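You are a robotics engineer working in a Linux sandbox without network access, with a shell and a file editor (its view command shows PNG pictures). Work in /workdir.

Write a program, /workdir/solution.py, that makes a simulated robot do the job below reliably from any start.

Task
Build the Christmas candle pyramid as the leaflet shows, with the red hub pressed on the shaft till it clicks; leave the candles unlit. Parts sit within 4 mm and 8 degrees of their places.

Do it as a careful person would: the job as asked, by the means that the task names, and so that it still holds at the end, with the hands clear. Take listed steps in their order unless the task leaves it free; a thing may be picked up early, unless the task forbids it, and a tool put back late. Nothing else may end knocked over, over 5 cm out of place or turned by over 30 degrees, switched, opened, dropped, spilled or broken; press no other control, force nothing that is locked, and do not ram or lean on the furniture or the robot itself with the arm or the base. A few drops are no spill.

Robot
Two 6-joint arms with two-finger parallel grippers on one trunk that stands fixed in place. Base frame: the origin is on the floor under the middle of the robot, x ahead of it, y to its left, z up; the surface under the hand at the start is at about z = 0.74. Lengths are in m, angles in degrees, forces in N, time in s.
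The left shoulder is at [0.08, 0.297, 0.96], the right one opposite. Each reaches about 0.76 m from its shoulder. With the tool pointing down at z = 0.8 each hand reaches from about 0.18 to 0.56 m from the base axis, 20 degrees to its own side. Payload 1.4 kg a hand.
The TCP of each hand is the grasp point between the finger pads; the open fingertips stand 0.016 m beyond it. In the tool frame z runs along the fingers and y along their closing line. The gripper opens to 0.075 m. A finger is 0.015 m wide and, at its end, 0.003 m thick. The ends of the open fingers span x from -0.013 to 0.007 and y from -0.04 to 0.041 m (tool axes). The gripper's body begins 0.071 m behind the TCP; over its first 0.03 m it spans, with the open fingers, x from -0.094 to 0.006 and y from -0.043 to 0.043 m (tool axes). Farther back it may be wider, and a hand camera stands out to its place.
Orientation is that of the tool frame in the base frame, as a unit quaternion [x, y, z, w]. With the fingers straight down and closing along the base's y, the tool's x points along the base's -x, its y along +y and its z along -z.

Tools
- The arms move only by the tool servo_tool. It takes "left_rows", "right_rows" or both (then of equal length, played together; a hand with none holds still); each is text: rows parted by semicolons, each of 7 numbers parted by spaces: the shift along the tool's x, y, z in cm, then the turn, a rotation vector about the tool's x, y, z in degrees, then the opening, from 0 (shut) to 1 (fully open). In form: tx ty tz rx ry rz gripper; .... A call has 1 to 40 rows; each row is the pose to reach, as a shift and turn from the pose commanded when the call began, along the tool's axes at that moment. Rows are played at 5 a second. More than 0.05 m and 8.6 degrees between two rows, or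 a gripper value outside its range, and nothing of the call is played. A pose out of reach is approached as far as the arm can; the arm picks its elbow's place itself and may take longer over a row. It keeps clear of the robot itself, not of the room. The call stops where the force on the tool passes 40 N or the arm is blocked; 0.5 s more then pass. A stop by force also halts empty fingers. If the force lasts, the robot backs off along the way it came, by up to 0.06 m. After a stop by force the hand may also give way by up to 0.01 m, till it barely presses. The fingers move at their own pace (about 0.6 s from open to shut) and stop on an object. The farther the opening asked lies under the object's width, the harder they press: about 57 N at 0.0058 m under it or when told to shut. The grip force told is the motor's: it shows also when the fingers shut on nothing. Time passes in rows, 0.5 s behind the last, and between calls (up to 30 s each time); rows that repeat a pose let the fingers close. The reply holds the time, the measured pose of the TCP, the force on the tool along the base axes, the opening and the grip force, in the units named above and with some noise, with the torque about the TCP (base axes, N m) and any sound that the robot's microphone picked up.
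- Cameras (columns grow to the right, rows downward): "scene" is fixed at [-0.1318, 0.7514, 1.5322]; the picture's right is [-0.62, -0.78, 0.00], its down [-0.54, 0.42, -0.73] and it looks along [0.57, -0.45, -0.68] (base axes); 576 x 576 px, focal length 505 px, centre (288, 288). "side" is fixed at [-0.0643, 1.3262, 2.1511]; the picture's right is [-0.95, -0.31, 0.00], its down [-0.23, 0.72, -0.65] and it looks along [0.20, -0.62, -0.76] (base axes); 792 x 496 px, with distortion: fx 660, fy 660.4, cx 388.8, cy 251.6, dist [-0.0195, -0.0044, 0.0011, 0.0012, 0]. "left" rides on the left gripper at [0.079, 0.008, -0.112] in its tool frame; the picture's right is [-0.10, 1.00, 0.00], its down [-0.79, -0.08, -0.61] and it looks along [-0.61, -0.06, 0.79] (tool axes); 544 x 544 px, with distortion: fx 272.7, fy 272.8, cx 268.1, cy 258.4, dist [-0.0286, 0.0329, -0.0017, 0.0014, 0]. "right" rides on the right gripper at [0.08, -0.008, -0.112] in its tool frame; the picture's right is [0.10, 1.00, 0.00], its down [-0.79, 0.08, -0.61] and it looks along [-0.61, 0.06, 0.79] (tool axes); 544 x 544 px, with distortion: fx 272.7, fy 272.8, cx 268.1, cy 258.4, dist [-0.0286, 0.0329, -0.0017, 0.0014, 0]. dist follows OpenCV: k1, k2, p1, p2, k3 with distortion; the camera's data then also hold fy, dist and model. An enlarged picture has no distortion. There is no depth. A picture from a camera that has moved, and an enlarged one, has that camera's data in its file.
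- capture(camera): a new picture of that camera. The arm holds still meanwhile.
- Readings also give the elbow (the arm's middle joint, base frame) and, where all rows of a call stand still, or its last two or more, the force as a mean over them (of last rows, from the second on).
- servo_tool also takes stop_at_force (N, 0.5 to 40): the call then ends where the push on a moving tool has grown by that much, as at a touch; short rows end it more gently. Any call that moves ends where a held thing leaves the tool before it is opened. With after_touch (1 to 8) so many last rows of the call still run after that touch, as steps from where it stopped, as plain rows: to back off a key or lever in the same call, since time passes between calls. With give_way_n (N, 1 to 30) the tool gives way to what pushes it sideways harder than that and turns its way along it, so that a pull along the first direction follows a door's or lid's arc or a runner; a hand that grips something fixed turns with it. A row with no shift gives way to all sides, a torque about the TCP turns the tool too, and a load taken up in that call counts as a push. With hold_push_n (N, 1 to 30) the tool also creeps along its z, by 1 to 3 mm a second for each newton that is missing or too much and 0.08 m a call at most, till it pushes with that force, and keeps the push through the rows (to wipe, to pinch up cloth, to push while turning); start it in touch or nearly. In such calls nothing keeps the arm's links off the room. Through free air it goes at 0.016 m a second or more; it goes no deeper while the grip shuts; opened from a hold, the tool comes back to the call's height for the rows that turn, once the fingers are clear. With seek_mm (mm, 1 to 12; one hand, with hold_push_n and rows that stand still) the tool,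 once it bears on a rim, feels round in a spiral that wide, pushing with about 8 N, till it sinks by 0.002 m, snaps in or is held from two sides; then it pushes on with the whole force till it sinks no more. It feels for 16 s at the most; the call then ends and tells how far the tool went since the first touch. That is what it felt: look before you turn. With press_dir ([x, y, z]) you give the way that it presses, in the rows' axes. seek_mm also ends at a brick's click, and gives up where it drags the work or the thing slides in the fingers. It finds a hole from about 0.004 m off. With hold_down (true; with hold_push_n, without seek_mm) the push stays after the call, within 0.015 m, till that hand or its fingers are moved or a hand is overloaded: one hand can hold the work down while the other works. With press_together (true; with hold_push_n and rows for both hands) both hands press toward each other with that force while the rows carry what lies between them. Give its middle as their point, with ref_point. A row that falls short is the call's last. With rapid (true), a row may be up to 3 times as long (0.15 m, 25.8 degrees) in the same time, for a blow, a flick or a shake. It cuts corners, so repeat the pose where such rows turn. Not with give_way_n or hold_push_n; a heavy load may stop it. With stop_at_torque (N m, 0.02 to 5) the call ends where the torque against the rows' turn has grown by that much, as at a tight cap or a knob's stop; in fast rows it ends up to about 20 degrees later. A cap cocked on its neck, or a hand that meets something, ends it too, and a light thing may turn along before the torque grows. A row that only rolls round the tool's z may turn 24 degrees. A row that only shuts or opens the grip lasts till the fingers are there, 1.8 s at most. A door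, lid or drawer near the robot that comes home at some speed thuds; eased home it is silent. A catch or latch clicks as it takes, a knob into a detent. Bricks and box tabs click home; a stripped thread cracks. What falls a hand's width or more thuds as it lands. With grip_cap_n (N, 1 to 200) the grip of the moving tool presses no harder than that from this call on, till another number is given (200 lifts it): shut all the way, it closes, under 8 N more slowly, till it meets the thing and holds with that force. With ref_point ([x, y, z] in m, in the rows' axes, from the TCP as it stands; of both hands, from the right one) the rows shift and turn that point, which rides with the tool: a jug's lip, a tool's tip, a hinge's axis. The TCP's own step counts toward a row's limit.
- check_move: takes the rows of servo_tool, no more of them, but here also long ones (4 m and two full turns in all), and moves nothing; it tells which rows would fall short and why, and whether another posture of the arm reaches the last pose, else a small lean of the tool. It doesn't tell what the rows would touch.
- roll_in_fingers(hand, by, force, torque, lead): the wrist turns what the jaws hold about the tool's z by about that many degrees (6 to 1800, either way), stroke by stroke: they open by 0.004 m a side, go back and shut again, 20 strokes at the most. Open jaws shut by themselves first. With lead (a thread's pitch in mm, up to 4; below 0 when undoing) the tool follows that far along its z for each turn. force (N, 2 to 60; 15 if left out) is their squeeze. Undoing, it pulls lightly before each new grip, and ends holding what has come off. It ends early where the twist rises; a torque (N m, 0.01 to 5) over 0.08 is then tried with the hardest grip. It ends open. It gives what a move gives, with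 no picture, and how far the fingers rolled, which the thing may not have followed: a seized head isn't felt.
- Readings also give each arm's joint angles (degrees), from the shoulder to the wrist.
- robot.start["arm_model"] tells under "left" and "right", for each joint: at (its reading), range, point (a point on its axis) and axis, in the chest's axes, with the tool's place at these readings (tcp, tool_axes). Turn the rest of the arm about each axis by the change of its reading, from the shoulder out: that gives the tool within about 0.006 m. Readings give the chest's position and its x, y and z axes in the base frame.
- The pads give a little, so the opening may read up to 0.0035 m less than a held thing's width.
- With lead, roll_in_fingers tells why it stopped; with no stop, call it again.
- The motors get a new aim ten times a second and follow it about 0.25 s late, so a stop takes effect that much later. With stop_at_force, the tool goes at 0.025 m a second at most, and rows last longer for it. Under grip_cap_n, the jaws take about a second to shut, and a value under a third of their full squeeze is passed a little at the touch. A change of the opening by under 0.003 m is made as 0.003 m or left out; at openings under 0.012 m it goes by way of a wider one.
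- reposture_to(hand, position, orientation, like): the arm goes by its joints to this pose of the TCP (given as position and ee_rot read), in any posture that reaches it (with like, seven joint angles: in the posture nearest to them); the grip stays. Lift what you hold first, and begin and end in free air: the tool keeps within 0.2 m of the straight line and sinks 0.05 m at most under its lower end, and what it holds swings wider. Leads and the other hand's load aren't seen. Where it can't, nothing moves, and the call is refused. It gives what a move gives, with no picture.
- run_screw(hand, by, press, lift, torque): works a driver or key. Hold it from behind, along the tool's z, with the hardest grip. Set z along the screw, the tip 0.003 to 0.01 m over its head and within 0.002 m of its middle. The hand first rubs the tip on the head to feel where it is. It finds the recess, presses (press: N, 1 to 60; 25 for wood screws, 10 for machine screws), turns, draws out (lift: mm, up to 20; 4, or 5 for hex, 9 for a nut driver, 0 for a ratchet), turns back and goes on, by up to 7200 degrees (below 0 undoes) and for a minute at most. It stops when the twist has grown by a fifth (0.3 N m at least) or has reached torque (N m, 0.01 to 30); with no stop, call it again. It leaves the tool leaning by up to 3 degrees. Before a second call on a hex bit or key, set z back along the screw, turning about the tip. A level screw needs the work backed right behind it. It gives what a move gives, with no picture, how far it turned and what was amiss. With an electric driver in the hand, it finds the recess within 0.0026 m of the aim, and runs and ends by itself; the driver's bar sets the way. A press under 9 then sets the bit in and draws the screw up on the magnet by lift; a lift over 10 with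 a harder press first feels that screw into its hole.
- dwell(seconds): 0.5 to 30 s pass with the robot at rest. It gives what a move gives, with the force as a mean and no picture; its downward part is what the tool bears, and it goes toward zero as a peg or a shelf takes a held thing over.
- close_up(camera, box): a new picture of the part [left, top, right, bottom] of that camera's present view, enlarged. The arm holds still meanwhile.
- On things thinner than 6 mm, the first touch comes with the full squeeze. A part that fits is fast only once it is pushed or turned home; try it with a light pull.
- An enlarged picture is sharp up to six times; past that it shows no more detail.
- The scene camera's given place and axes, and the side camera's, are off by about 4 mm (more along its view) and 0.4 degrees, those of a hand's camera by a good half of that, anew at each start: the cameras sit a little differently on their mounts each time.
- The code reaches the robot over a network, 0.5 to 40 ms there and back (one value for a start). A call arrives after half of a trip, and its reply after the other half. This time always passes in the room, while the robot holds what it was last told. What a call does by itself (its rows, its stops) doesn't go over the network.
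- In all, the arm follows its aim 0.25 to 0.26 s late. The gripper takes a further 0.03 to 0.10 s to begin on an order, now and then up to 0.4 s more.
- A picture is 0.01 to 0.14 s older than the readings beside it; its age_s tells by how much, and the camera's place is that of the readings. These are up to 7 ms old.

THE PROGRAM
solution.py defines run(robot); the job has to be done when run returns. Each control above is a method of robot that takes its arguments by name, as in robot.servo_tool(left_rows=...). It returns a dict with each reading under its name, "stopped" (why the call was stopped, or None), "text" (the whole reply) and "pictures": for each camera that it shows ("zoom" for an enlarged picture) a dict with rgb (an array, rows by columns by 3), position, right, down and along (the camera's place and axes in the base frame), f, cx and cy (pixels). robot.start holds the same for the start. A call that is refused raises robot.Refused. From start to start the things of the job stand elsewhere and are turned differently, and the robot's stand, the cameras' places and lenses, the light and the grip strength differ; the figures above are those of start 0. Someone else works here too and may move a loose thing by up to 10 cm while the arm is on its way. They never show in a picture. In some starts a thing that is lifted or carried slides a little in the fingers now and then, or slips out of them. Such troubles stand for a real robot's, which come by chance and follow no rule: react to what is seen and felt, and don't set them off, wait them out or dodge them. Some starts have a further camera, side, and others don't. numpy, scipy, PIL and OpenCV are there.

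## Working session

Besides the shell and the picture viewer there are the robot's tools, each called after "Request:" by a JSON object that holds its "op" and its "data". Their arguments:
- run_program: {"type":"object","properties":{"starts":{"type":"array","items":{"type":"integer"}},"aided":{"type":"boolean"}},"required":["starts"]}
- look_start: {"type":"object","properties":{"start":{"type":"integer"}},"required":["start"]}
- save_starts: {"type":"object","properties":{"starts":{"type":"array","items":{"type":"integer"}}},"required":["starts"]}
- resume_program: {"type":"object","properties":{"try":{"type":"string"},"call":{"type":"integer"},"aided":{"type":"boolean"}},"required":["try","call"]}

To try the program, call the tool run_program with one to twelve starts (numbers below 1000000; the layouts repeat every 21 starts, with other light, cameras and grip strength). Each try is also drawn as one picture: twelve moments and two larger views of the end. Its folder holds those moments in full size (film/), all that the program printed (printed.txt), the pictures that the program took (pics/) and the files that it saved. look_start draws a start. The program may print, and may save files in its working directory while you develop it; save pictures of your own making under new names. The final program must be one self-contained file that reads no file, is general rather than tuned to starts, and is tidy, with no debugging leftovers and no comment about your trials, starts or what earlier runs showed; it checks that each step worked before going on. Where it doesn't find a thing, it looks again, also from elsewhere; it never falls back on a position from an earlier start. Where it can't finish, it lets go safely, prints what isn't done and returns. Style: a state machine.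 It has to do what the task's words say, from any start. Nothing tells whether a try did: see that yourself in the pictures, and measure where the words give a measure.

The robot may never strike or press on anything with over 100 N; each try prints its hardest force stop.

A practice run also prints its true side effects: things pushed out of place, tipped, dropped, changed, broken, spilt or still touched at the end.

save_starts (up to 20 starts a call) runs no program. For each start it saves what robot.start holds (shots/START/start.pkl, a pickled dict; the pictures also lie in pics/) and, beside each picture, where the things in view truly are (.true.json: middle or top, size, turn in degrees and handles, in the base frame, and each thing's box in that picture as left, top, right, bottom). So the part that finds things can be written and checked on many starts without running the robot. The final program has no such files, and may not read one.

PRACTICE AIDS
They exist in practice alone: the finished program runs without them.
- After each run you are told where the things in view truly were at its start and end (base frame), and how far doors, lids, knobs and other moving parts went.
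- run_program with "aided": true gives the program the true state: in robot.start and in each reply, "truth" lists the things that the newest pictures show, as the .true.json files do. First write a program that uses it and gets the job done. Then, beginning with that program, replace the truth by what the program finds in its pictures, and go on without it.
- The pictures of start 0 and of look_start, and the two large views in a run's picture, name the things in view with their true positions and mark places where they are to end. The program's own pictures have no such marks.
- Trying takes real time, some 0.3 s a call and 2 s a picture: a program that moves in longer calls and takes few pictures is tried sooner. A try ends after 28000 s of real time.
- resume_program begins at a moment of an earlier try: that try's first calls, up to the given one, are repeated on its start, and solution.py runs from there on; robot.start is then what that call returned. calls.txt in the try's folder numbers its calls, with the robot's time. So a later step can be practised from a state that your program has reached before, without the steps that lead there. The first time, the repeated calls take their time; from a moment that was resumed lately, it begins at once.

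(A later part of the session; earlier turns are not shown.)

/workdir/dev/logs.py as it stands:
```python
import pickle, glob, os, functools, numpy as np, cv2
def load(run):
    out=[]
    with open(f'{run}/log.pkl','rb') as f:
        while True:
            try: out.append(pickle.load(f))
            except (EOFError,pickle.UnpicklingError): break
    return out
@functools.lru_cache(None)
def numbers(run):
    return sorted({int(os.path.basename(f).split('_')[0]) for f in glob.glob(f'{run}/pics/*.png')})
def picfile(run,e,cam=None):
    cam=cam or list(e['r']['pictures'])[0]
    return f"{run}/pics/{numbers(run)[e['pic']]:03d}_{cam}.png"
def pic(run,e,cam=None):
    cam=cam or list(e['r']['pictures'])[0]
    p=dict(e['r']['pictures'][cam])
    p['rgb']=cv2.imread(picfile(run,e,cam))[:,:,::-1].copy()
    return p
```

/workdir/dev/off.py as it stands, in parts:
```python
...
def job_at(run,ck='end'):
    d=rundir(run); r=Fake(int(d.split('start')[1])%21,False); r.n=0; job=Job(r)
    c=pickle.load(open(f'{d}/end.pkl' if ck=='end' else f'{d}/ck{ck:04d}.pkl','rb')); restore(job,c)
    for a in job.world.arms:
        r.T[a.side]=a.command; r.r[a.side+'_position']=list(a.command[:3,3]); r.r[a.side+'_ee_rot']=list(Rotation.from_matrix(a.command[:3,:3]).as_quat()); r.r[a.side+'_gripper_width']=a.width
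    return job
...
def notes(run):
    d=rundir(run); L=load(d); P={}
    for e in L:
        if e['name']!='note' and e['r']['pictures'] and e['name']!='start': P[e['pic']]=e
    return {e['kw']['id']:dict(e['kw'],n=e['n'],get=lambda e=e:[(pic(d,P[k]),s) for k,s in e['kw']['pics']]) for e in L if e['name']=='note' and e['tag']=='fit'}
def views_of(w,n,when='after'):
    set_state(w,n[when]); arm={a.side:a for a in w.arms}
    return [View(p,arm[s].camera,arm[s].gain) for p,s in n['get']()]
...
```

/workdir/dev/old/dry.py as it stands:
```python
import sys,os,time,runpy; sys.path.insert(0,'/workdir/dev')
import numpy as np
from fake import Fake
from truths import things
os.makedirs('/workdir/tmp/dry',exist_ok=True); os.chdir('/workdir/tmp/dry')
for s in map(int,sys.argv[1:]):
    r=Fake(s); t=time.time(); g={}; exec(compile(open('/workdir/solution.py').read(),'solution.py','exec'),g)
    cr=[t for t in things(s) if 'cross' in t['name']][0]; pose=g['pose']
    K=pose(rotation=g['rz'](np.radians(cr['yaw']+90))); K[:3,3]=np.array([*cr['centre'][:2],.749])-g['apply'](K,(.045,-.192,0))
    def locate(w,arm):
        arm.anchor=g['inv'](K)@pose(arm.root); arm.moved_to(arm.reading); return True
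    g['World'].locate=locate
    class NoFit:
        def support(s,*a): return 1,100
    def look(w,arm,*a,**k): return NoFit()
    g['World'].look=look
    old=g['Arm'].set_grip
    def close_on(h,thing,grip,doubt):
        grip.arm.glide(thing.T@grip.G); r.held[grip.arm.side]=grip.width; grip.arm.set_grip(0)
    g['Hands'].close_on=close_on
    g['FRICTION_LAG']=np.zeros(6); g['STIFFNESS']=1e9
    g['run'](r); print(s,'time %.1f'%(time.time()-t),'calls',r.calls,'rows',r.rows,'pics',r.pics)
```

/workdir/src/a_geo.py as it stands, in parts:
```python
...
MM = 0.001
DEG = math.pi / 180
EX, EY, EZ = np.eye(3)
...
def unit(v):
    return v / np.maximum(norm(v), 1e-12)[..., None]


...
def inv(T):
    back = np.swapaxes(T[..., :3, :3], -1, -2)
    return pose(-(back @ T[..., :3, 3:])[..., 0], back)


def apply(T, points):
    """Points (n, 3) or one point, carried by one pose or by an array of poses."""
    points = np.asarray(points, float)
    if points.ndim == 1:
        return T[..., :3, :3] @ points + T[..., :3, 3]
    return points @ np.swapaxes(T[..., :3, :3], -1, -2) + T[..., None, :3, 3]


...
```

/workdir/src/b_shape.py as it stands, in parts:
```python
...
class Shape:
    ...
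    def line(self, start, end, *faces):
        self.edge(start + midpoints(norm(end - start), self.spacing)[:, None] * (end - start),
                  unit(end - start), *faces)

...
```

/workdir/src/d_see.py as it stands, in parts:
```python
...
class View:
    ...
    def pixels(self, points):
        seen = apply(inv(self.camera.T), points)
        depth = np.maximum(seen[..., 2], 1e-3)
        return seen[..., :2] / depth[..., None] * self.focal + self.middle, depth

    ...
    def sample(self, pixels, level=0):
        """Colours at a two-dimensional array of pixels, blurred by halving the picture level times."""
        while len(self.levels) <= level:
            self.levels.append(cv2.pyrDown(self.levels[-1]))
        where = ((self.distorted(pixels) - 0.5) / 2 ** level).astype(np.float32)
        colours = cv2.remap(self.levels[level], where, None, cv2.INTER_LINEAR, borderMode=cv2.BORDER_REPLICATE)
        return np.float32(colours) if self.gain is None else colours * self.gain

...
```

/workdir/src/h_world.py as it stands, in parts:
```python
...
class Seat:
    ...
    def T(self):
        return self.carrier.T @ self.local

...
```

View /workdir/tmp/b.png

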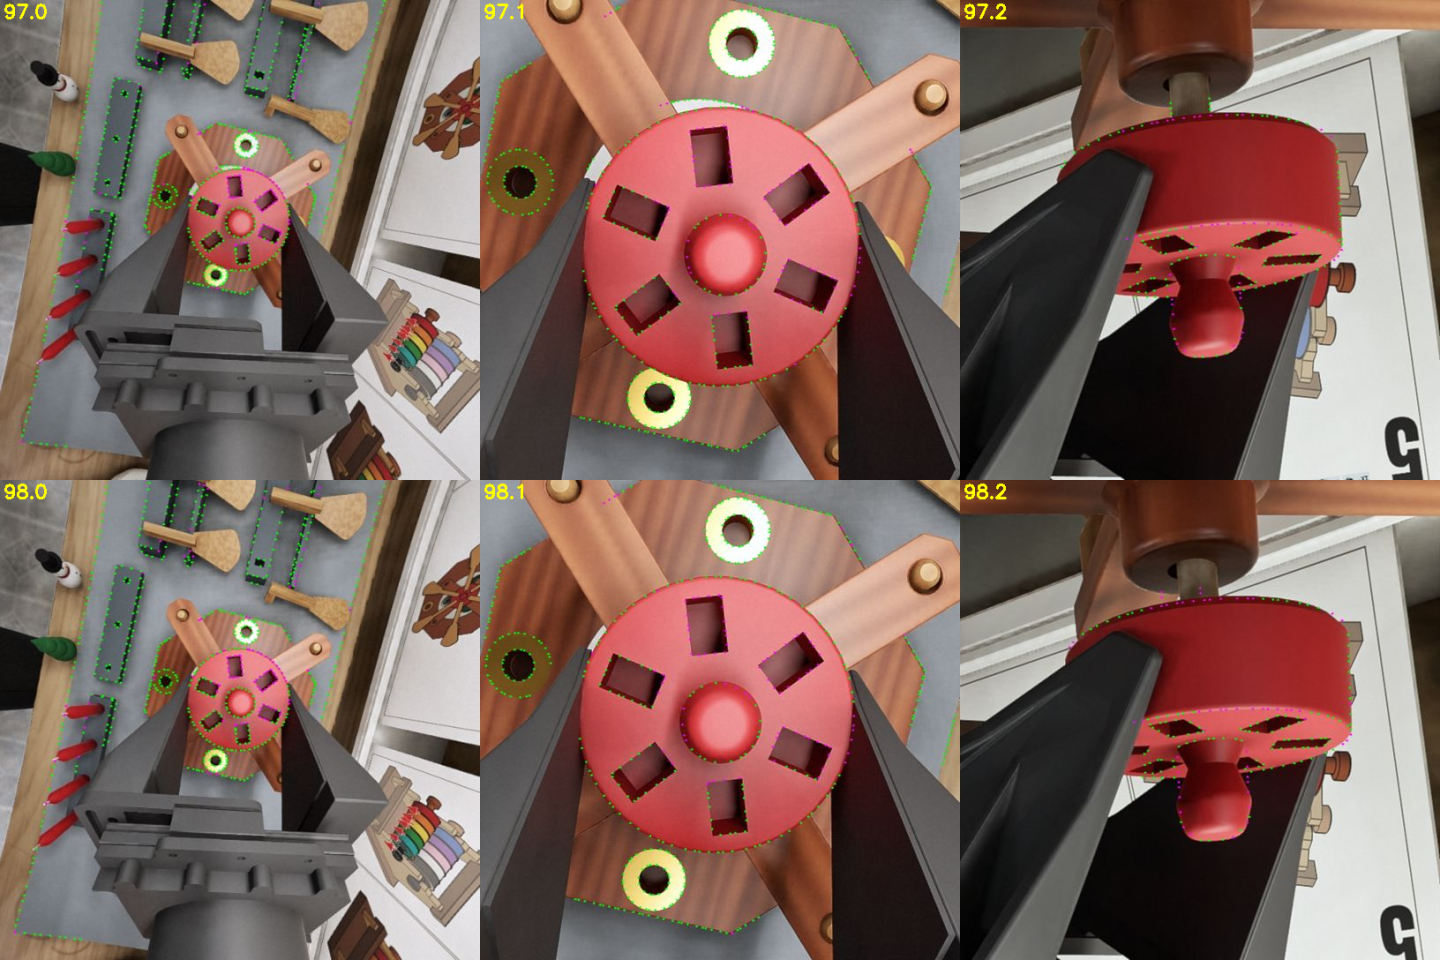

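View /workdir/tmp/a.png

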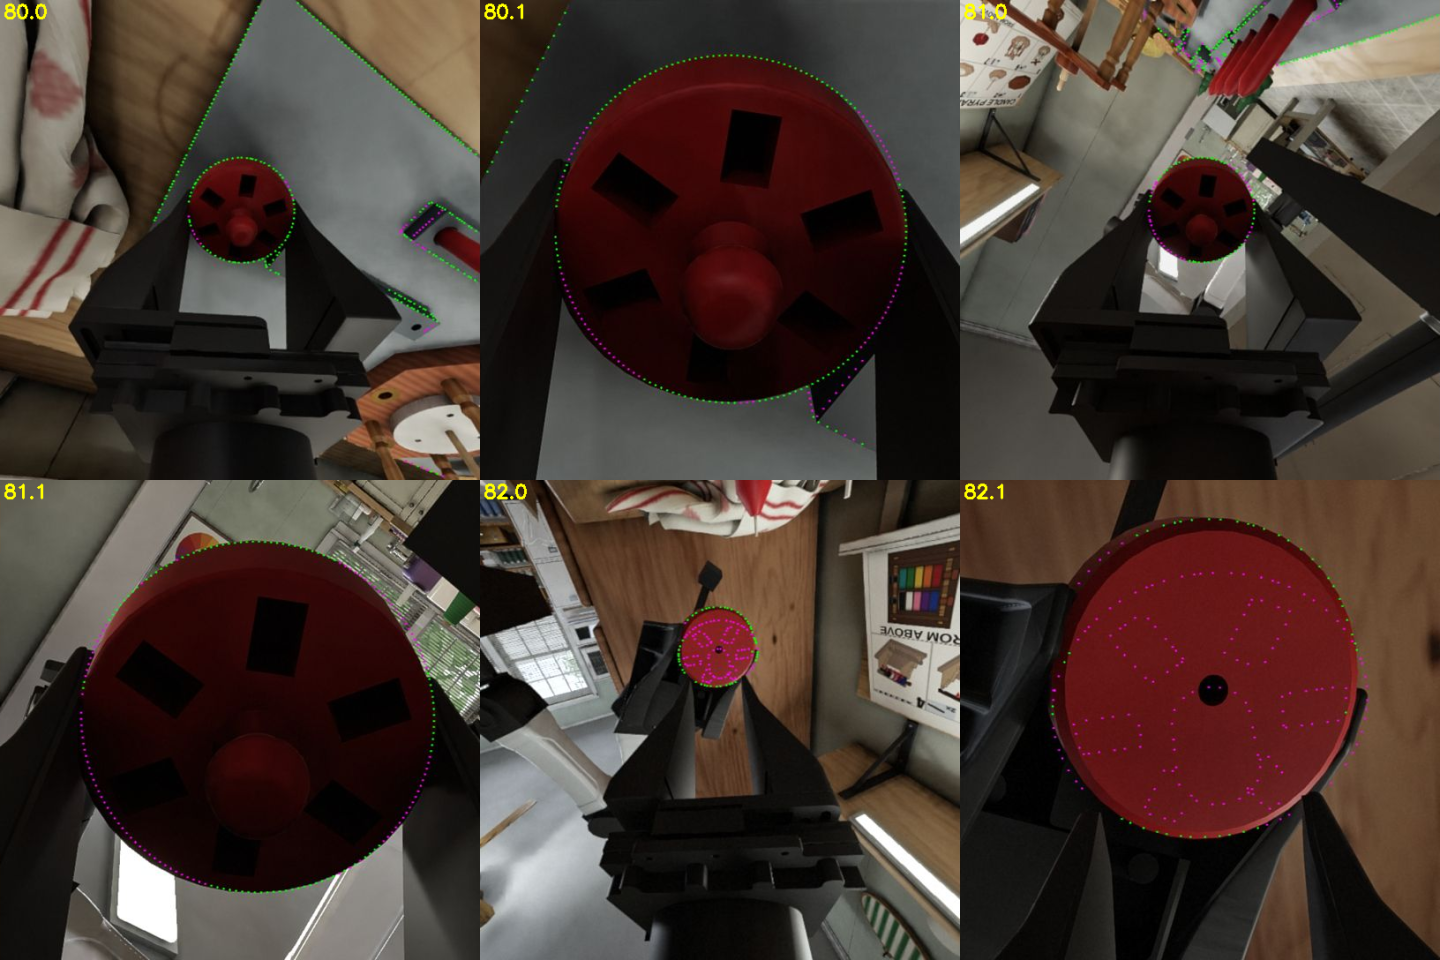

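```bash
cd /workdir && cat src/e_find.py; grep -n "def \|^class \|self\.[a-z_]* *=" src/b_shape.py | cut -c1-170 | head -60; grep -h "found hub" runs/02[6-9]*/dev.txt runs/020*/dev.txt
```

```text
# ---------------------------------------------------------------------------------------------
# Searching: where a picture was taken from, and where things lie, without a close guess.
# ---------------------------------------------------------------------------------------------

SPINS = wrap(np.arange(180) * 2 * DEG)


def edge_field(colour):
    """Edges as complex numbers of size up to 1, at twice the angle of their normal."""
    logs = log_colour(colour) * CONTRAST
    slope = cv2.Sobel(logs, -1, 1, 0, scale=0.25) + 1j * cv2.Sobel(logs, -1, 0, 1, scale=0.25)
    return (slope ** 2).sum(-1) / ((np.abs(slope) ** 2).sum(-1) + 0.15 ** 2)


def camera_guesses(view, frames, count=6):
    """Poses of the camera from which the flat parts of the frames would look most like the picture.
    It may be shifted by 0.2 m and turned by 8 degrees from where it is believed to be."""
    step, cells = 4 * MM, (256, 384)
    believed = view.camera.T
    eye = believed[:3, 3]
    spots, turns = [], []
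    for frame in frames:
        local, tangent = frame.shape.outline(apply(inv(frame.T), eye))[:2]
        points, tangent = apply(frame.T, local), tangent @ frame.T[:3, :3].T
        keep = (points[:, 2] < 25 * MM) & (np.abs(tangent[:, 2]) < 0.1)
        spots.append((eye + (points - eye) * (eye[2] / (eye[2] - points[:, 2:])))[keep] - eye * (1, 1, 0))
        turns.append(-(tangent[keep, 1] + 1j * tangent[keep, 0]) ** 2 * frame.shape.spacing)
    spots, turns = np.vstack(spots), np.concatenate(turns)
    waves = np.meshgrid(*(scipy.fft.fftfreq(n) for n in cells), indexing='ij')
    blur = np.exp(-2 * math.pi ** 2 * (waves[0] ** 2 + waves[1] ** 2))
    yaws, templates = np.arange(-8, 9, 2) * DEG, []
    for yaw in yaws:
        template = np.zeros(cells, complex)
        index = np.round(spots @ rz(yaw).T / step).astype(int)
        np.add.at(template, (index[:, 0] % cells[0], index[:, 1] % cells[1]), turns * np.exp(-2j * yaw))
        templates.append(np.complex64(np.conj(scipy.fft.fft2(template)) * blur))
    offsets = np.stack([*np.meshgrid(*((np.arange(n) - n // 2) * step for n in cells), indexing='ij'),
                        np.zeros(cells)], -1)
    plausible_shift = norm(offsets) < 0.2
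    found = []
    for tilt in itertools.product(np.arange(-7.5, 8, 2.5) * DEG, repeat=2):
        camera = turned(believed, rot([*tilt, 0]), eye)
        pixels, depth = view.pixels(apply(believed @ inv(camera), offsets + eye * (1, 1, 0)))
        field = edge_field(view.sample(pixels, 1)) * (view.inside(pixels, 4) & (depth > 0.03))
        spectrum = scipy.fft.fft2(np.complex64(field))
        for yaw, template in zip(yaws, templates):
            match = scipy.fft.ifft2(spectrum * template).real * plausible_shift
            best = np.unravel_index(match.argmax(), cells)
            found.append((match[best], shifted(turned(camera, rz(-yaw), eye), -offsets[best] @ rz(yaw))))
    return [camera for _, camera in sorted(found, key=lambda item: -item[0])[:count]]


class Volume:
    """Values on a grid that fills a box."""

    def __init__(self, low, high, step):
        axes = [np.arange(*span, dtype=np.float32) for span in zip(low, high, step)]
        self.low, self.step, self.size = np.float32(low), np.float32(step), [len(axis) for axis in axes]
        self.cells = np.stack(np.meshgrid(*axes, indexing='ij'), -1).reshape(-1, 3)

    def index(self, points):
        index = ((points - self.low) / self.step + 0.5).astype(np.int32)
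        return np.ravel_multi_index(np.moveaxis(index, -1, 0), self.size, mode='clip')

    def draw(self, chance, count, rng):
        chance = np.float64(chance) * (self.cells[:, 0] > TABLE_EDGE - 20 * MM) + 1e-12
        return rng.choice(len(chance), count, p=chance / chance.sum())


class Evidence:
    """How far some views agree on each stuff in each cell of a box, and on level edges of pine near its floor."""

    def __init__(self, views, low, high):
        self.box = Volume((*low, -16 * MM), (*high, 130 * MM), vec(4, 4, 4) * MM)
        self.floor = Volume((*low, -9 * MM), (*high, 48 * MM), vec(2, 2, 4) * MM)
        shares = np.zeros((len(self.box.cells), BLACK + 2), np.float32)
        edges = np.zeros((*self.floor.size, 2), np.complex64)
        for view in views:
            maps = self.maps(view)
            shares += self.lookup(view, maps, self.box.cells)[1]
            for k, level in enumerate(np.moveaxis(self.floor.cells.reshape(*self.floor.size, 3), 2, 0)):
                pixels, found = self.lookup(view, maps[..., [PINE, -1]], level)
                edges[..., k, 0] += edge_field(view.sample(pixels)) * cv2.dilate(found[..., 0], np.ones((3, 3)))
                edges[..., k, 1] += found[..., 1]
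        self.shares = (shares[:, :-1] / (shares[:, -1:] + 1)).T.copy()
        self.edges = (edges[..., 0] / (edges[..., 1] + 1)).ravel()

    @staticmethod
    def maps(view):
        """At half the picture's size: a map for each stuff, and one of where the hand isn't in the way."""
        pixels = np.stack(np.meshgrid(*(np.arange(1, n + 1, 2.0) for n in view.size)), -1)
        logs = log_colour(view.sample(pixels, 1))
        maps = [resemblance(logs, stuff, (0.2, 0.025, 0.03)) for stuff in range(BLACK + 1)]
        maps[PINE] *= np.clip((logs[..., 1] + 0.22 * (logs[..., 0] - 5)) / 0.7, 0, 1) ** 2
        coarse = pixels[2::4, 2::4]
        shown = view.shows(view.camera.T[:3, 3] + view.rays(coarse.reshape(-1, 2)) * 0.25).reshape(coarse.shape[:2])
        shown = cv2.resize(np.float32(shown), pixels.shape[1::-1])
        return np.stack(maps + [np.ones_like(shown)], -1) * shown[..., None]

    @staticmethod
    def lookup(view, maps, points):
        """The points' pixels and what the maps hold there, weighted by how near and how steep the view is."""
        pixels, depth = view.pixels(points)
        column, row = np.moveaxis((np.clip(pixels, 0, view.size - 1) / 2).astype(int), -1, 0)
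        rays = points - np.float32(view.camera.T[:3, 3])
        weight = rays[..., 2] ** 2 / (rays ** 2).sum(-1) ** 2 * (view.inside(pixels, 4) & (depth > 0.05))
        return pixels, maps[row, column] * weight[..., None]

    def explain(self, frame):
        """Strikes out what a solid accounts for."""
        near = np.flatnonzero(norm(self.box.cells - np.float32(frame.middle)) < frame.shape.radius + FAR)
        near = near[frame.shape.distance(apply(np.float32(inv(frame.T)), self.box.cells[near])) < 8 * MM]
        self.shares[np.ix_(list(set(frame.shape.stuffs) - {None}), near)] *= 0.3

    def guesses(self, shape, rolls, rng):
        """Likely poses of a shape, the best first. It stands (roll 0) or lies, rolled about its x by one of rolls.
        A turned shape is found by its colours, a flat one also by its edges."""
        points, stuff, weight = probes(shape, rng)
        flat = shape.flat

        def poses(rows):
            axes = rz(rows[:, 3]) @ ry(rows[:, 4]) @ rx(rows[:, 5])
            return pose(rows[:, :3] - axes @ shape.centre, axes)

        def rate(rows):
            T = np.float32(poses(rows))
            lowest = (T[:, 2, :3] @ shape.corners.T).min(1) + T[:, 2, 3]
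            adrift = (np.maximum(np.abs(lowest - 6 * MM) - 16 * MM, 0) + np.maximum(TABLE_EDGE - rows[:, 0], 0)
                      + np.clip(lowest - 3 * MM, 0, 9 * MM) * (rows[:, 5] == 0) / 2)
            score = self.shares[stuff, self.box.index(apply(T, points))] @ weight - adrift / (30 * MM)
            if not flat:
                return score
            along = (T[:, 1, :3] + 1j * T[:, 0, :3]) @ np.float32(rims[:, 3:6].T)
            return 0.3 * score - 2 * (self.edges[self.floor.index(apply(T, np.float32(rims[:, :3])))] * along.conj() ** 2).real.mean(1)

        count = 200000 if flat else 40000
        rows = np.zeros((count, 6))
        rows[:, 3], rows[:, 5] = rng.uniform(0, 2 * math.pi, count), rng.choice(rolls, count)
        if flat:
            rims = shape.edges[(shape.edges[:, 0] > 50 * MM) | (rng.random(len(shape.edges)) < 0.4)]
            rims = rims[rng.choice(len(rims), 60, replace=False)]
            cells, anchors = self.floor.draw(np.abs(self.edges) ** 3, count, rng), rims[rng.integers(len(rims), size=count)]
            along = (rx(rows[:, 5]) @ anchors[:, 3:6, None])[..., 0]
            rows[:, 3] = -np.angle(self.edges[cells]) / 2 - np.arctan2(along[:, 1], along[:, 0]) + math.pi * rng.integers(2, size=count)
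            rows[:, :3], rows[:, 4], anchors = self.floor.cells[cells], rng.normal(0, 0.15, count), anchors[:, :3]
        else:
            main = np.bincount(stuff).argmax()
            rows[:, :3] = self.box.cells[self.box.draw(self.shares[main] ** 4, count, rng)]
            anchors = rng.choice(points[(weight > 0) & (stuff == main)], count)
        rows[:, :3] -= (poses(rows)[:, :3, :3] @ (anchors - shape.centre)[..., None])[..., 0]
        for width in (1, 0.8, 0.6, 0.4, 0.3, 0.2, 0.15):
            score = np.concatenate([rate(some) for some in np.array_split(rows, 1 + len(rows) // 4000)])
            order = np.argsort(-score)
            bins = np.round(rows[order] / (0.04, 0.04, 1, math.pi / 2, 9, math.pi / 2)) % (99, 99, 1, 4, 1, 4) @ (1, 100, 0, 1e4, 0, 1e5)
            best = order[np.sort(np.unique(bins, return_index=True)[1])[:int(100 + 250 * width) * 2]]
            found, lying = list(zip(score[best], poses(rows[best]))), rows[best, 5:] != 0
            steps = rng.normal(0, width, (24, len(best), 6)) * (vec(3, 3, 3, 50, 70, 200) if flat else vec(6, 6, 6, 250, 150, 250)) / 1000
            steps[..., 4:] *= lying
            steps[0] = 0
            rows = (rows[best] + steps).reshape(-1, 6)
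        return found


def probes(shape, rng, count=50):
    """Points in the shape and just around it, the stuff there or nearby, and weights that tell the two apart."""
    points = shape.skin[rng.integers(len(shape.skin), size=1500)] + rng.normal(0, 4 * MM, (1500, 3))
    points = points[points[:, 2] < 125 * MM]
    depth = (np.einsum('cfd,pd->pcf', shape.planes[..., :3], points) - shape.planes[..., 3]).max(2)
    inner, outer = (np.flatnonzero(where)[:count] for where in (depth.min(1) < 0, depth.min(1) > 4.5 * MM))
    chosen = np.concatenate([inner, outer])
    weight = np.concatenate([np.full(len(inner), 1 / len(inner)), np.full(len(outer), -0.8 / len(outer))])
    return np.float32(points[chosen]), np.array(shape.stuffs)[depth.argmin(1)[chosen]], weight


def best_views(views, frame, count):
    """The sharpest views of a frame, no two from the same place."""
    points, chosen = apply(frame.T, frame.shape.corners[::3]), {}
    sharpness = [view.shows(points).mean() ** 2 * view.focal[0] / np.median(norm(points - view.camera.T[:3, 3])) for view in views]
    for k in np.argsort(sharpness)[::-1]:
        if sharpness[k] > 0 and len(chosen) < count:
            chosen.setdefault(views[k].camera.T.tobytes(), views[k])
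    return list(chosen.values())


def spin_scores(T, spots, views, solids):
    """How well some spots of colour, in the frame T, match the views at each of the SPINS about its z."""
    places, stuff = (np.array(column) for column in zip(*spots))
    points = apply(T @ pose(rotation=rz(SPINS)), places)
    score = np.zeros(len(SPINS))
    for view in views:
        shown = view.shows(points.reshape(-1, 3), solids).reshape(points.shape[:2])
        match = resemblance(log_colour(view.sample(view.pixels(points)[0])), stuff, (0.3, 0.1, 0.1))
        score += ((match - 0.3) * shown).sum(1)
    return (score + np.roll(score, 1) + np.roll(score, -1)) / 3


def respin(frame, scores):
    """Turns a frame about its z to the best of the SPINS. Returns the scores as seen from there."""
    best = np.argmax(scores - 0.02 * np.abs(SPINS))
    frame.local = frame.local @ pose(rotation=rz(SPINS[best]))
    return np.roll(scores, -best)


def overlap(a, b, depth=2.5 * MM):
    return a.shape.distance(apply(inv(a.T) @ b.T, b.shape.skin[::3])).min() < -depth or (
        a.shape is b.shape and norm(a.middle - b.middle) < 12 * MM)


def refine(frame, views, solids, doubt, reaches):
    """Fits a frame to views that were kept. Returns the share of its edges that they bear out, and their merit."""
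    upright = frame.T[2, 2] > 0.9995 and not frame.shape.flat
    centre = Frame(frame.T @ pose(frame.shape.centre))
    frame.attach(centre)
    free = {centre: spread(doubt, vec(0.05, 0.05, 2) * doubt if upright else 2 * doubt)}
    if frame.shape.spots:
        Fit(views, [frame], solids + [frame], free, reaches[:2])
        respin(frame, spin_scores(frame.T, frame.shape.spots, views, solids + [frame]))
        reaches = reaches[1:]
    share, count = Fit(views, [frame], solids + [frame], free, reaches).support()
    frame.attach(None)
    return share * min(1, count / 120), (share - 0.55) * math.sqrt(count) - 0.5 * (frame.T[2, 2] < -0.6)


def twins(frame):
    """A flat part has nearly the same outline when it is turned over."""
    if not frame.shape.flat:
        return [frame]
    axis = np.median(frame.shape.skin, axis=0)
    return [frame, Frame(frame.T @ turned(pose(), rx(math.pi), axis), None, frame.shape)]


def detect(kind, count, views, guesses, solids):
    """Up to count frames with the kind's shape that the views bear out and that lie in none of the solids."""
    tried, found = [], []
    for score, T in guesses:
        frame = Frame(T, None, kind.shape)
        if score > 0.15 and len(tried) < kind.tries and sum(norm(frame.middle - other.middle) < 22 * MM for other in tried) < 3 and not any(
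                overlap(frame, other, 6 * MM) for other in solids[1:]):
            tried.append(frame)
    marks = [refine(frame, best_views(views, frame, 3), solids, 4, (9, 6, 3)) for frame in tried]
    for (share, _), frame in sorted(zip(marks, tried), key=lambda item: -item[0][1]):
        if share > 0.3 and len(found) < count and not any(overlap(frame, other) for other in found + solids[1:]):
            chosen = best_views(views, frame, 5)
            (share, _), frame = max(((refine(twin, chosen, solids + found, 2, (5, 4, 3)), twin) for twin in twins(frame)),
                                    key=lambda item: item[0][1])
            frame.share = share
            if share > 0.48:
                found.append(frame)
    return found
14:def ring(radius, count, start=0.0, centre=(0, 0)):
19:def rectangle(x0, x1, y0, y1, bevel=0.0):
26:def with_z(outline, z):
30:def midpoints(length, spacing):
35:def thinned(points, grain):
39:class Shape:
42:    def __init__(self, spacing=1.0, grain=4.0):
43:        self.spacing, self.grain, self.grid = spacing, grain, None
44:        self.edges, self.limbs, self.skin, self.spots = [], [], [], []
45:        self.planes, self.spheres, self.stuffs = [], [], []
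47:    def edge(self, points, tangents, normal_a, normal_b, stuff_a, stuff_b=None):
52:    def line(self, start, end, *faces):
56:    def patch(self, a, b, c, d):
63:    def cell(self, lower, upper, stuff):
76:    def loft(self, lower, upper, stuff=None, sharp=True, foot=True, lid=True):
95:    def prism(self, outline, z0, z1, stuff=None, frame=np.eye(4), **style):
98:    def box(self, x0, x1, y0, y1, z0, z1, stuff=None, **style):
101:    def mark(self, outline, z, inside, outside):
108:    def disc(self, centre, radius, z, inside, outside):
114:    def spot(self, point, stuff):
119:    def lathe(self, profile, stuff, creases=()):
141:    def done(self, symmetry=1):
142:        self.symmetry = symmetry
143:        self.edges = np.vstack(self.edges or [np.zeros((0, 14))])
144:        self.limbs = np.vstack(self.limbs or [np.zeros((0, 5))])
145:        self.planes, self.spheres = np.array(self.planes), np.array(self.spheres)
147:        self.corners = skin[np.unique((skin @ SPOKES.T).argmax(0))]
148:        self.skin = np.vstack([thinned(skin, self.grain * MM), self.corners])
149:        self.flat = self.stuffs[0] == PINE and not len(self.limbs)
150:        self.centre = (self.skin.min(0) + self.skin.max(0)) / 2
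151:        self.radius = norm(self.skin - self.centre).max()
154:    def outline(self, eye):
179:    def hides(self, eye, points, margin):
197:    def distance(self, points):
200:            self.step = max(1.0 * MM, np.prod(np.ptp(self.skin, axis=0) + 2 * FAR) ** (1 / 3) / 100)
201:            self.corner = np.float32(self.skin.min(0) - FAR - self.step)
204:            self.grid = np.full([len(axis) for axis in axes], FAR, np.float32)
   found hub 0.98 [ -74.96 -342.91   20.5 ] tilt 178 yaw 21
   found hub 0.89 [-143.56 -335.91    2.16] tilt 0 yaw -28
   found hub 0.96 [-121.67 -341.9     2.17] tilt 0 yaw -3
   found hub 0.92 [-145.71 -337.77    2.17] tilt 0 yaw -22
   found hub 0.92 [ -75.04 -342.84    1.07] tilt 0 yaw 30
   found hub 0.95 [-128.56 -340.07    1.72] tilt 0 yaw 4
   found hub 0.94 [ -75.33 -342.73    2.07] tilt 0 yaw -30
   found hub 0.95 [-101.4  -344.9     1.64] tilt 0 yaw 29
   found hub 0.89 [-116.58 -354.79    1.72] tilt 0 yaw 4
   found hub 0.93 [ -75.15 -342.94    1.32] tilt 0 yaw 30
   found hub 0.92 [-134.44 -349.87    1.76] tilt 0 yaw 21
   found hub 0.95 [-149.79 -346.03    2.47] tilt 0 yaw -19
   found hub 0.86 [ -67.61 -350.29   19.19] tilt 140 yaw 8
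   found hub 0.94 [ -75.47 -343.01    1.45] tilt 0 yaw 30
   found hub 0.95 [-115.16 -344.02    0.81] tilt 0 yaw -24
   found hub 0.93 [ -75.33 -342.77    2.06] tilt 0 yaw -30
   found hub 0.91 [ -75.67 -342.79    2.03] tilt 0 yaw 30
   found hub 0.92 [ -80.25 -351.93    1.3 ] tilt 0 yaw -23
   found hub 0.95 [-138.9  -347.95    2.68] tilt 0 yaw 21
   found hub 0.88 [-116.61 -354.75    1.71] tilt 0 yaw 4
   found hub 0.94 [-134.45 -349.86    1.84] tilt 0 yaw 21
   found hub 0.93 [ -75.21 -342.84    1.67] tilt 0 yaw 30
   found hub 0.81 [-117.43 -339.77   19.44] tilt 143 yaw -30
   found hub 0.92 [-134.43 -349.84    1.89] tilt 0 yaw 21
   found hub 0.92 [ -75.45 -342.97    1.69] tilt 0 yaw -30
   found hub 0.93 [ -75.26 -342.79    1.77] tilt 0 yaw -30
   found hub 0.92 [-145.67 -337.78    2.06] tilt 0 yaw -23
   found hub 0.95 [-138.92 -347.9     2.67] tilt 0 yaw 21
   found hub 0.93 [-112.3  -336.93    1.97] tilt 0 yaw 22
   found hub 0.93 [ -74.98 -343.04    0.55] tilt 0 yaw -30
```

```bash
cd /workdir && cat dev/off.py dev/dry.py; cat dev/fake.py | head -60; cat dev/all.sh
```

```text
# offline harness: restore a checkpoint on a stand-in robot, replay the logged looks
from base import *
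import glob,pickle
from fake import Fake
_h=open('/workdir/dev/hook.py').read(); exec(_h[_h.index('_ARM='):_h.index('_choose=')])
def log(*a): print(*a)
def rundir(run): return sorted(glob.glob(f'/workdir/runs/{run}') or glob.glob(f'/workdir/runs/{run}*'))[0]
_kinds={}; _prep=Kind.prepare
def _prep2(self,arm):
    if self.name not in _kinds: _prep(self,arm); _kinds[self.name]=self.grasps,self.widths,self.costs
    self.grasps,self.widths,self.costs=_kinds[self.name]
Kind.prepare=_prep2
make_kinds=functools.cache(make_kinds); tray_shape=functools.cache(tray_shape); palm_shape=functools.cache(palm_shape); finger_shape=functools.cache(finger_shape); camera_shape=functools.cache(camera_shape)
def job_at(run,ck='end'):
    d=rundir(run); r=Fake(int(d.split('start')[1])%21,False); r.n=0; job=Job(r)
    c=pickle.load(open(f'{d}/end.pkl' if ck=='end' else f'{d}/ck{ck:04d}.pkl','rb')); restore(job,c)
    for a in job.world.arms:
        r.T[a.side]=a.command; r.r[a.side+'_position']=list(a.command[:3,3]); r.r[a.side+'_ee_rot']=list(Rotation.from_matrix(a.command[:3,:3]).as_quat()); r.r[a.side+'_gripper_width']=a.width
    return job
def set_state(w,st):
    fr=w.parts+[None]*0
    for a,d in zip(w.arms,st['arms']):
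        a.hand.local=d['T']; a.camera.local=d['cam']; a.stalk.local=pose(d['cam'][:3,3]); a.width=d['width']; a.gain=d['gain']; a.held=None
        for f,s in zip(a.fingers,(1,-1)): f.local=pose((0,s*a.width/2,0))
    for t,(n,T,p) in zip(w.parts,st['things']):
        t.known=n!='?'; t.parent=None; t.local=T
    for t,(n,T,p) in zip(w.parts,st['things']):
        if p is not None:
            Frame.attach(t,w.parts[p] if p>=0 else w.arms[p+2].hand)
            if p<0: w.arms[p+2].held=t
def notes(run):
    d=rundir(run); L=load(d); P={}
    for e in L:
        if e['name']!='note' and e['r']['pictures'] and e['name']!='start': P[e['pic']]=e
    return {e['kw']['id']:dict(e['kw'],n=e['n'],get=lambda e=e:[(pic(d,P[k]),s) for k,s in e['kw']['pics']]) for e in L if e['name']=='note' and e['tag']=='fit'}
def views_of(w,n,when='after'):
    set_state(w,n[when]); arm={a.side:a for a in w.arms}
    return [View(p,arm[s].camera,arm[s].gain) for p,s in n['get']()]
def kept(w,N,ids):
    return [v.keep(w.hands()) for i in ids for v in views_of(w,N[i])]
# dry run: the logic on a kinematic stand-in with perfect sight, from the survey checkpoints
from off import *
import off,sys,traceback
def surveyed(k):
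    return [os.path.basename(os.path.dirname(p)) for p in sorted(glob.glob(f'/workdir/runs/02[067]_start{k}/ck0043.pkl'))][-1]
OUT=[]
def _log(*a): OUT.append(' '.join(map(str,a)))
import base as _b
_b.log=off.log=_log
class F:
    views=[]
def sight(self,eyes,things,*a,**k):
    eyes[0].robot.pics+=len(eyes)+1
    return F
Hands.sight=sight; Hands.face=lambda *a:None
_co=Hands.close_on
def close_on(self,thing,grip):
    grip.arm.robot.held[grip.arm.side]=grip.width; return _co(self,thing,grip)
Hands.close_on=close_on
def insert(self,eyes,seat,*a):
    arm=eyes[0]; thing=arm.held
    arm.glide(shifted(seat.goal(thing),EZ*(seat.depth+5*MM))@inv(thing.local)); arm.glide(seat.goal(thing)@inv(thing.local)); thing.local=inv(arm.hand.T)@seat.goal(thing)
    arm.robot.calls+=6; arm.robot.pics+=15
Hands.insert=insert
FRICTION_LAG[:]=0
_way=Space.way
def way(self,a,b,*k):
    t=time.time(); r=_way(self,a,b,*k); t=time.time()-t
    if r is not None:
        q=np.vstack([np.linspace(u,v,25) for u,v in zip([a,*r],r)]); c=self.clearance(q,*k)
        if t>1.5 or len(r)>4 or c.min()<min(c[0],c[-1],.008)-.002: _log('      way %.1fs n=%d min %.1f ends %.1f %.1f'%(t,len(r),c.min()*1e3,c[0]*1e3,c[-1]*1e3))
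    else: _log('      no way %.1fs'%t,self.clearance([a,b],*k)*1000)
    return r
Space.way=way
def dry(k,stop=None):
    job=job_at(surveyed(k),43); OUT.clear(); t=time.time(); state=job.choose; n=0
    for a in job.world.arms: a.state[STRAY]=0; a.state[DRIFT]=0
    job.world.named('snowman')[0].facing[0]=20
    try:
        while state and n<400:
            n+=1; OUT.append('== '+state.__name__)
            state=state()
            if job.step and job.step.name==stop: break
    except Exception as e:
        OUT.append('!! '+repr(e)+' '+' < '.join(f.name for f in traceback.extract_tb(e.__traceback__)[::-1]))
        if not isinstance(e,Blocked): traceback.print_exc()
    c=collections.Counter(OUT); r=job.robot
    open(f'/workdir/tmp/dry{k}.txt','w').write('\n'.join(l for l in OUT if not l.startswith(('==','   grasp','   width','   final','   steered')))+'\n')
    pickle.dump(checkpoint(job),open(f'/workdir/tmp/dry{k}.pkl','wb'))
    print(k,'kit %.0f %.0f'%tuple(inv(job.world.arms[0].stand)[:2,3]*1000),'seated',sum(p.seat is not None for p in job.world.parts),'over',c['== hand_over'],'steer',c['== steer'],'calls',r.calls,'pics',r.pics,'%.0fs'%(time.time()-t),job.step and job.step.name,OUT[-1] if OUT[-1][0]=='!' else '',flush=True)
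    return job
def at_end(k):
    job=job_at(surveyed(k),43); restore(job,pickle.load(open(f'/workdir/tmp/dry{k}.pkl','rb')))
    r=job.robot
    for a in job.world.arms:
        r.T[a.side]=a.command; r.r[a.side+'_position']=list(a.command[:3,3]); r.r[a.side+'_ee_rot']=list(Rotation.from_matrix(a.command[:3,:3]).as_quat()); r.r[a.side+'_gripper_width']=a.width; r.held[a.side]=a.width
    job.step=next((step for step in job.steps if job.free_seats(step)),None)
    return job
def lean_of(G): return np.round(np.arccos(np.clip(-G[...,2,2],-1,1))/DEG)
if __name__=='__main__':
    for k in sys.argv[1:]: dry(int(k))
# dev: a kinematic stand-in for the robot, to try the logic offline
import pickle, numpy as np
from scipy.spatial.transform import Rotation as R_
class Fake:
    class Refused(Exception): pass
    def __init__(s,n,truth=True):
        import json
        s.start=pickle.load(open(f'/workdir/shots/{n}/start.pkl','rb')); s.r={k:v for k,v in s.start.items() if k!='pictures'}
        if truth:
            from truths import things
            s.start['truth']=things(n)
        s.T={h:s._pose(h) for h in('left','right')}; s.T0=dict(s.T); s.held=dict(left=0,right=0); s.rows=0; s.calls=0; s.pics=0
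    def _pose(s,h):
        T=np.eye(4); T[:3,3]=s.r[h+'_position']; T[:3,:3]=R_.from_quat(s.r[h+'_ee_rot']).as_matrix(); return T
    def servo_tool(s,**kw):
        s.calls+=1
        for h in('left','right'):
            if h+'_rows' in kw:
                rows=np.array([[float(v) for v in r.split()] for r in kw[h+'_rows'].split(';')]); s.rows+=len(rows)
                assert len(rows)<=40
                S=np.eye(4); S[:3,3]=rows[-1,:3]/100; S[:3,:3]=R_.from_rotvec(np.radians(rows[-1,3:6])).as_matrix(); s.T[h]=s.T[h]@S
                s.r[h+'_position']=list(s.T[h][:3,3]); s.r[h+'_ee_rot']=list(R_.from_matrix(s.T[h][:3,:3]).as_quat()); s.r[h+'_gripper_width']=rows[-1,6]*.075 or s.held[h]
        return dict(s.r,pictures={},stopped=None)
    def dwell(s,**kw): return dict(s.r,pictures={},stopped=None)
    def _pic(s,camera):
        p=dict(s.start['pictures'][camera]); s.pics+=1
        if camera in s.T:
            M=s.T[camera]@np.linalg.inv(s.T0[camera])
            p['position']=M[:3,:3]@p['position']+M[:3,3]
            for k in('right','down','along'): p[k]=M[:3,:3]@p[k]
        p['rgb']=np.zeros_like(p['rgb']); return p
    def capture(s,camera): return dict(pictures={camera:s._pic(camera)},stopped=None)
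    def close_up(s,camera,box): return dict(pictures={'zoom':s._pic(camera)},stopped=None)
#!/bin/bash
cd /workdir/dev; export OMP_NUM_THREADS=1 OPENBLAS_NUM_THREADS=1
(python3 dry.py ${A:-0 2 4 6 8 10 12 14 16 18 20} > ../tmp/o1 2>&1 & python3 dry.py ${B:-1 3 5 7 9 11 13 15 17 19} > ../tmp/o2 2>&1; wait); sort -n ../tmp/o1 ../tmp/o2 | cut -c1-190
```

```bash
cd /workdir/dev && export OMP_NUM_THREADS=1 OPENBLAS_NUM_THREADS=1 && sed -n 115,140p ../src/b_shape.py && cat base.py | head -30 && cat > t2.py <<'E'
from off import *
job=job_at('029_start17'); w=job.world; N=notes('029_start17')
def rect(v,T,z0,z1,r,ppm=14):
    # sample the plane through the axis, facing the camera
    e=apply(inv(T),v.camera.T[:3,3]); u=unit(np.cross(EZ,e))
    X,Z=np.meshgrid(np.arange(-r,r,1/ppm),np.arange(z1,z0,-1/ppm))
    P=apply(T,(X[...,None]*u+Z[...,None]*EZ)*MM)
    g=v.gain; v.gain=None; im=np.uint8(v.sample(v.pixels(P)[0])); v.gain=g
    im=np.uint8(255*(im/255)**.7).copy()
    for z in range(int(z0),int(z1)):
        if z%5==0: y=int((z1-z)*ppm); cv2.line(im,(0,y),(im.shape[1],y),(0,255,255),1); cv2.putText(im,str(z),(2,y-2),0,.45,(255,255,0),1)
    for x in range(-int(r),int(r)):
        if x%5==0: cv2.line(im,(int((x+r)*ppm),0),(int((x+r)*ppm),im.shape[0]),(0,255,255),1)
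    print('elev',math.asin(unit(e-EZ*.02)[2])/DEG)
    return im
ims=[]
for k in (89,97):
    vs=views_of(w,N[k]); ims.append(rect(vs[-1],job.hub.T,-20,45,35,10))
cv2.imwrite('../tmp/a.png',np.hstack(ims)[:,:,::-1])
E
rm -f ../tmp/a.png; python3 t2.py
```

```text
        """A small patch of colour that tells which way the shape is turned."""
        self.spots.append((point * MM, stuff))
        return self

    def lathe(self, profile, stuff, creases=()):
        """A turned solid about z. The profile holds (radius, z) from the foot up; creases index it."""
        profile = np.array(profile, float)
        profile = np.vstack([(0, profile[0, 1]), profile, (0, profile[-1, 1])])
        steps = np.diff(profile, axis=0)
        normals = unit(np.column_stack([steps[:, 1], -steps[:, 0]]))
        for k, (start, step, normal) in enumerate(zip(profile, steps, normals)):
            if step[1] > 0:
                along = start + midpoints(norm(step), self.spacing)[:, None] * step
                self.limbs.append(np.column_stack([along * MM, np.tile([*normal, stuff], (len(along), 1))]))
                end = start + step
                self.cell(with_z(ring(start[0], 12), start[1]), with_z(ring(end[0], 12), end[1]), stuff)
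            for radius, z in start + np.linspace(0, 1, 1 + int(norm(step) / 4), endpoint=False)[:, None] * step:
                self.skin.append(with_z(ring(radius, 3 + int(radius * 1.5), z), z) * MM)
            bulge = k and steps[k - 1, 0] * step[1] - steps[k - 1, 1] * step[0] > 0
            if bulge or k - 1 in creases:
                count = max(12, round(2 * math.pi * start[0] / self.spacing))
                above, below = (with_z(ring(n[0], count), n[1]) for n in (normal, normals[k - 1]))
                self.edge(with_z(ring(start[0], count), start[1]), with_z(ring(1, count, math.pi / 2), 0),
                          above, below, stuff, stuff if k - 1 in creases else None)
        return self

import sys,os; sys.path.insert(0,'/workdir/dev')
for _f in sorted(os.listdir('/workdir/src')):
    if _f.endswith('.py'): exec(compile(open('/workdir/src/'+_f).read(),_f,'exec'))
from logs import *
np.set_printoptions(precision=2,suppress=True,linewidth=190)
def save(f,im): cv2.imwrite(f,np.ascontiguousarray(im[:,:,::-1]))
def read_pose(r,h): return pose(r[h+'_position'],Rotation.from_quat(r[h+'_ee_rot']).as_matrix())
def overlay(view,frames,solids=None,scale=1,fit=None,size=None):
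    if size: scale=size/view.rgb.shape[1]
    im=cv2.resize(view.rgb,None,fx=scale,fy=scale,interpolation=cv2.INTER_CUBIC if scale>=1 else cv2.INTER_AREA)
    if fit:
        for o,sup in zip(fit.outlines,np.split(getattr(fit,'marks',np.zeros(0)),np.cumsum([len(o) for o in fit.outlines])[:-1])):
            if o.view is view:
                px=view.distorted(view.pixels(o.points())[0])*scale
                for p,s in zip(px,sup): cv2.circle(im,tuple(np.int32((p-.5)*16)),10,(0,255,0) if s>.25 else (255,0,255),-1,cv2.LINE_AA,4)
    elif frames:
        o=Outline(view,frames,solids or frames,spacing=4/scale,most=2000)
        for p in view.distorted(o.pixel)*scale: cv2.circle(im,tuple(np.int32((p-.5)*16)),8,(0,255,255),-1,cv2.LINE_AA,4)
    return im
def grid(ims,cols):
    h=max(i.shape[0] for i in ims); w=max(i.shape[1] for i in ims)
    out=np.zeros((h*((len(ims)+cols-1)//cols),w*cols,3),np.uint8)
    for k,i in enumerate(ims): out[h*(k//cols):h*(k//cols)+i.shape[0],w*(k%cols):w*(k%cols)+i.shape[1]]=i
    return out
elev 11.491601155286439
elev 13.161747273252967
```

View /workdir/tmp/a.png

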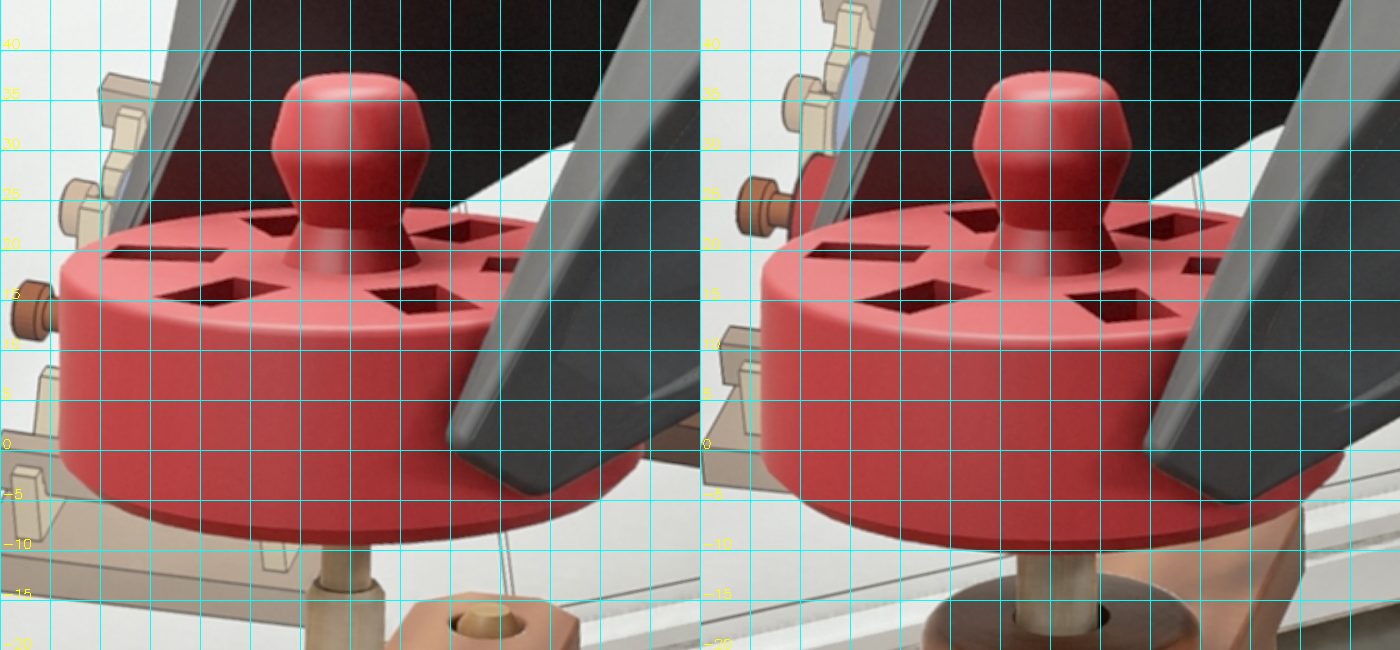

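Request:
{"op": "look_start", "data": {"start": 7}}

```text
time_s: 0.0
left_position: [0.319, 0.232, 1.023]
left_ee_rot: [0.003, 1.0, -0.003, 0.0]
left_contact_force: [-1.3, -1.4, -0.2]
left_wrist_torque: [0.01, 0.01, 0.03]
left_gripper_width: 0.0749
left_grip_force: 0.1
left_joint angles: [12.5, 9.1, 0.0, 85.0, 85.9, 89.7, 12.2]
left_elbow: [0.12, 0.2871, 1.221]
right_position: [0.2694, -0.043, 0.9706]
right_ee_rot: [-0.002, 1.0, 0.004, 0.0]
right_contact_force: [0.0, -0.9, -0.5]
right_wrist_torque: [0.05, -0.03, 0.0]
right_gripper_width: 0.0749
right_grip_force: 0.0
right_joint angles: [45.3, 19.4, 0.0, 83.9, 76.4, 89.7, 45.0]
right_elbow: [0.1359, -0.223, 1.2089]
chest position: [0.0001, -0.0001, 0.96]
chest axes: [[1.0, -0.0004, 0.0], [0.0004, 1.0, 0.0], [0.0, 0.0, 1.0]]
pictures: runs/030_start7/pics/000_scene.png, runs/030_start7/pics/000_right.png, runs/030_start7/pics/000_left.png, runs/030_start7/pics/000_side.png
```

```bash
cd /workdir; grep -h "facing" runs/028_start12/dev.txt; grep -h "found base" runs/02[67]*/dev.txt runs/020*/dev.txt | awk '{print $0}' | sort | uniq | cut -c1-70 | grep -v "yaw -\?0$"; cat dev/why.py | head -30
```

```text
   facing 0.4 0.1 yaw 119
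   facing 0.8 0.8 yaw -128
   facing 3.6 1.2 yaw 83
   facing 3.6 3.3 yaw 105
   facing 11.9 -0.7 yaw 99
   facing 18.5 -3.6 yaw -160
   found base 0.90 [42.05  7.93 -0.  ] tilt 0 yaw 2
   found base 0.91 [30.95 29.03 -0.  ] tilt 0 yaw -2
from dry import *
def why(w,a,q,opening,skip):
    out={}
    for t in [w.tray]+[t for t in w.things if t not in skip]:
        d=hand_distance(a,apply(inv(a.pose_at(q)),apply(t.T,t.shape.skin)),opening).min()
        if d<.005: out[getattr(getattr(t,'kind',0),'name','tray')]=round(float(d)*1000,1)
    T,balls=a.pose_at(q),a.balls_at(q); c=apply(T,hand_points(a,opening,'corners'))
    for i in range(len(ROOM)):
        for n,d in (('room',box_distance(c,ROOM[i:i+1]).min()),('roomball',(box_distance(balls,ROOM[i:i+1])-LINK_RADII).min())):
            if d<.005: out[n+str(i)]=round(float(d)*1000,1)
    d=box_distance(apply(inv(a.stand),c),TRUNK).min()-.005
    if d<.005: out['trunk']=round(float(d)*1000,1)
    d=(box_distance(apply(inv(a.stand),balls[5:]),TRUNK)-LINK_RADII[5:]).min()
    if d<.005: out['trunkball']=round(float(d)*1000,1)
    return out
if __name__=='__main__':
  for L in map(int,sys.argv[1:]):
    job=at_end(L); w=job.world; R=job.router(); k=R.kind
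    for t in R.things:
        if any(R.taking(a,t).any() for a in w.arms): continue
        print('L',L,k.name,t.T[:3,3]*1000,'x',t.T[:3,0],'z',t.T[:3,2])
        for a in w.arms:
            T=t.T@k.grasps; q,room=a.angles(np.array([T,T@pose((0,0,-BACK_OFF)),shifted(T,EZ*.025)])); room=room.min(0); ok=np.flatnonzero(room>.04)
            sp=w.space(a,[t],alone=True); c=np.array([[sp.clearance(q[s,i],k.widths[i]+TAKE_GAP)[0] for s in range(3)] for i in ok]).reshape(-1,3)
            print(' ',a.side,len(ok))
            for j in np.argsort(-c.min(1))[:4]:
                i=ok[j]; print('    ',c[j]*1000,'z',T[i,:3,2],'x',T[i,:3,0],'w %.0f'%(k.widths[i]*1000),apply(k.grasps[i],(-.003,0,.008))*1000,why(w,a,q[c[j].argmin(),i],k.widths[i]+TAKE_GAP,[t]))
```

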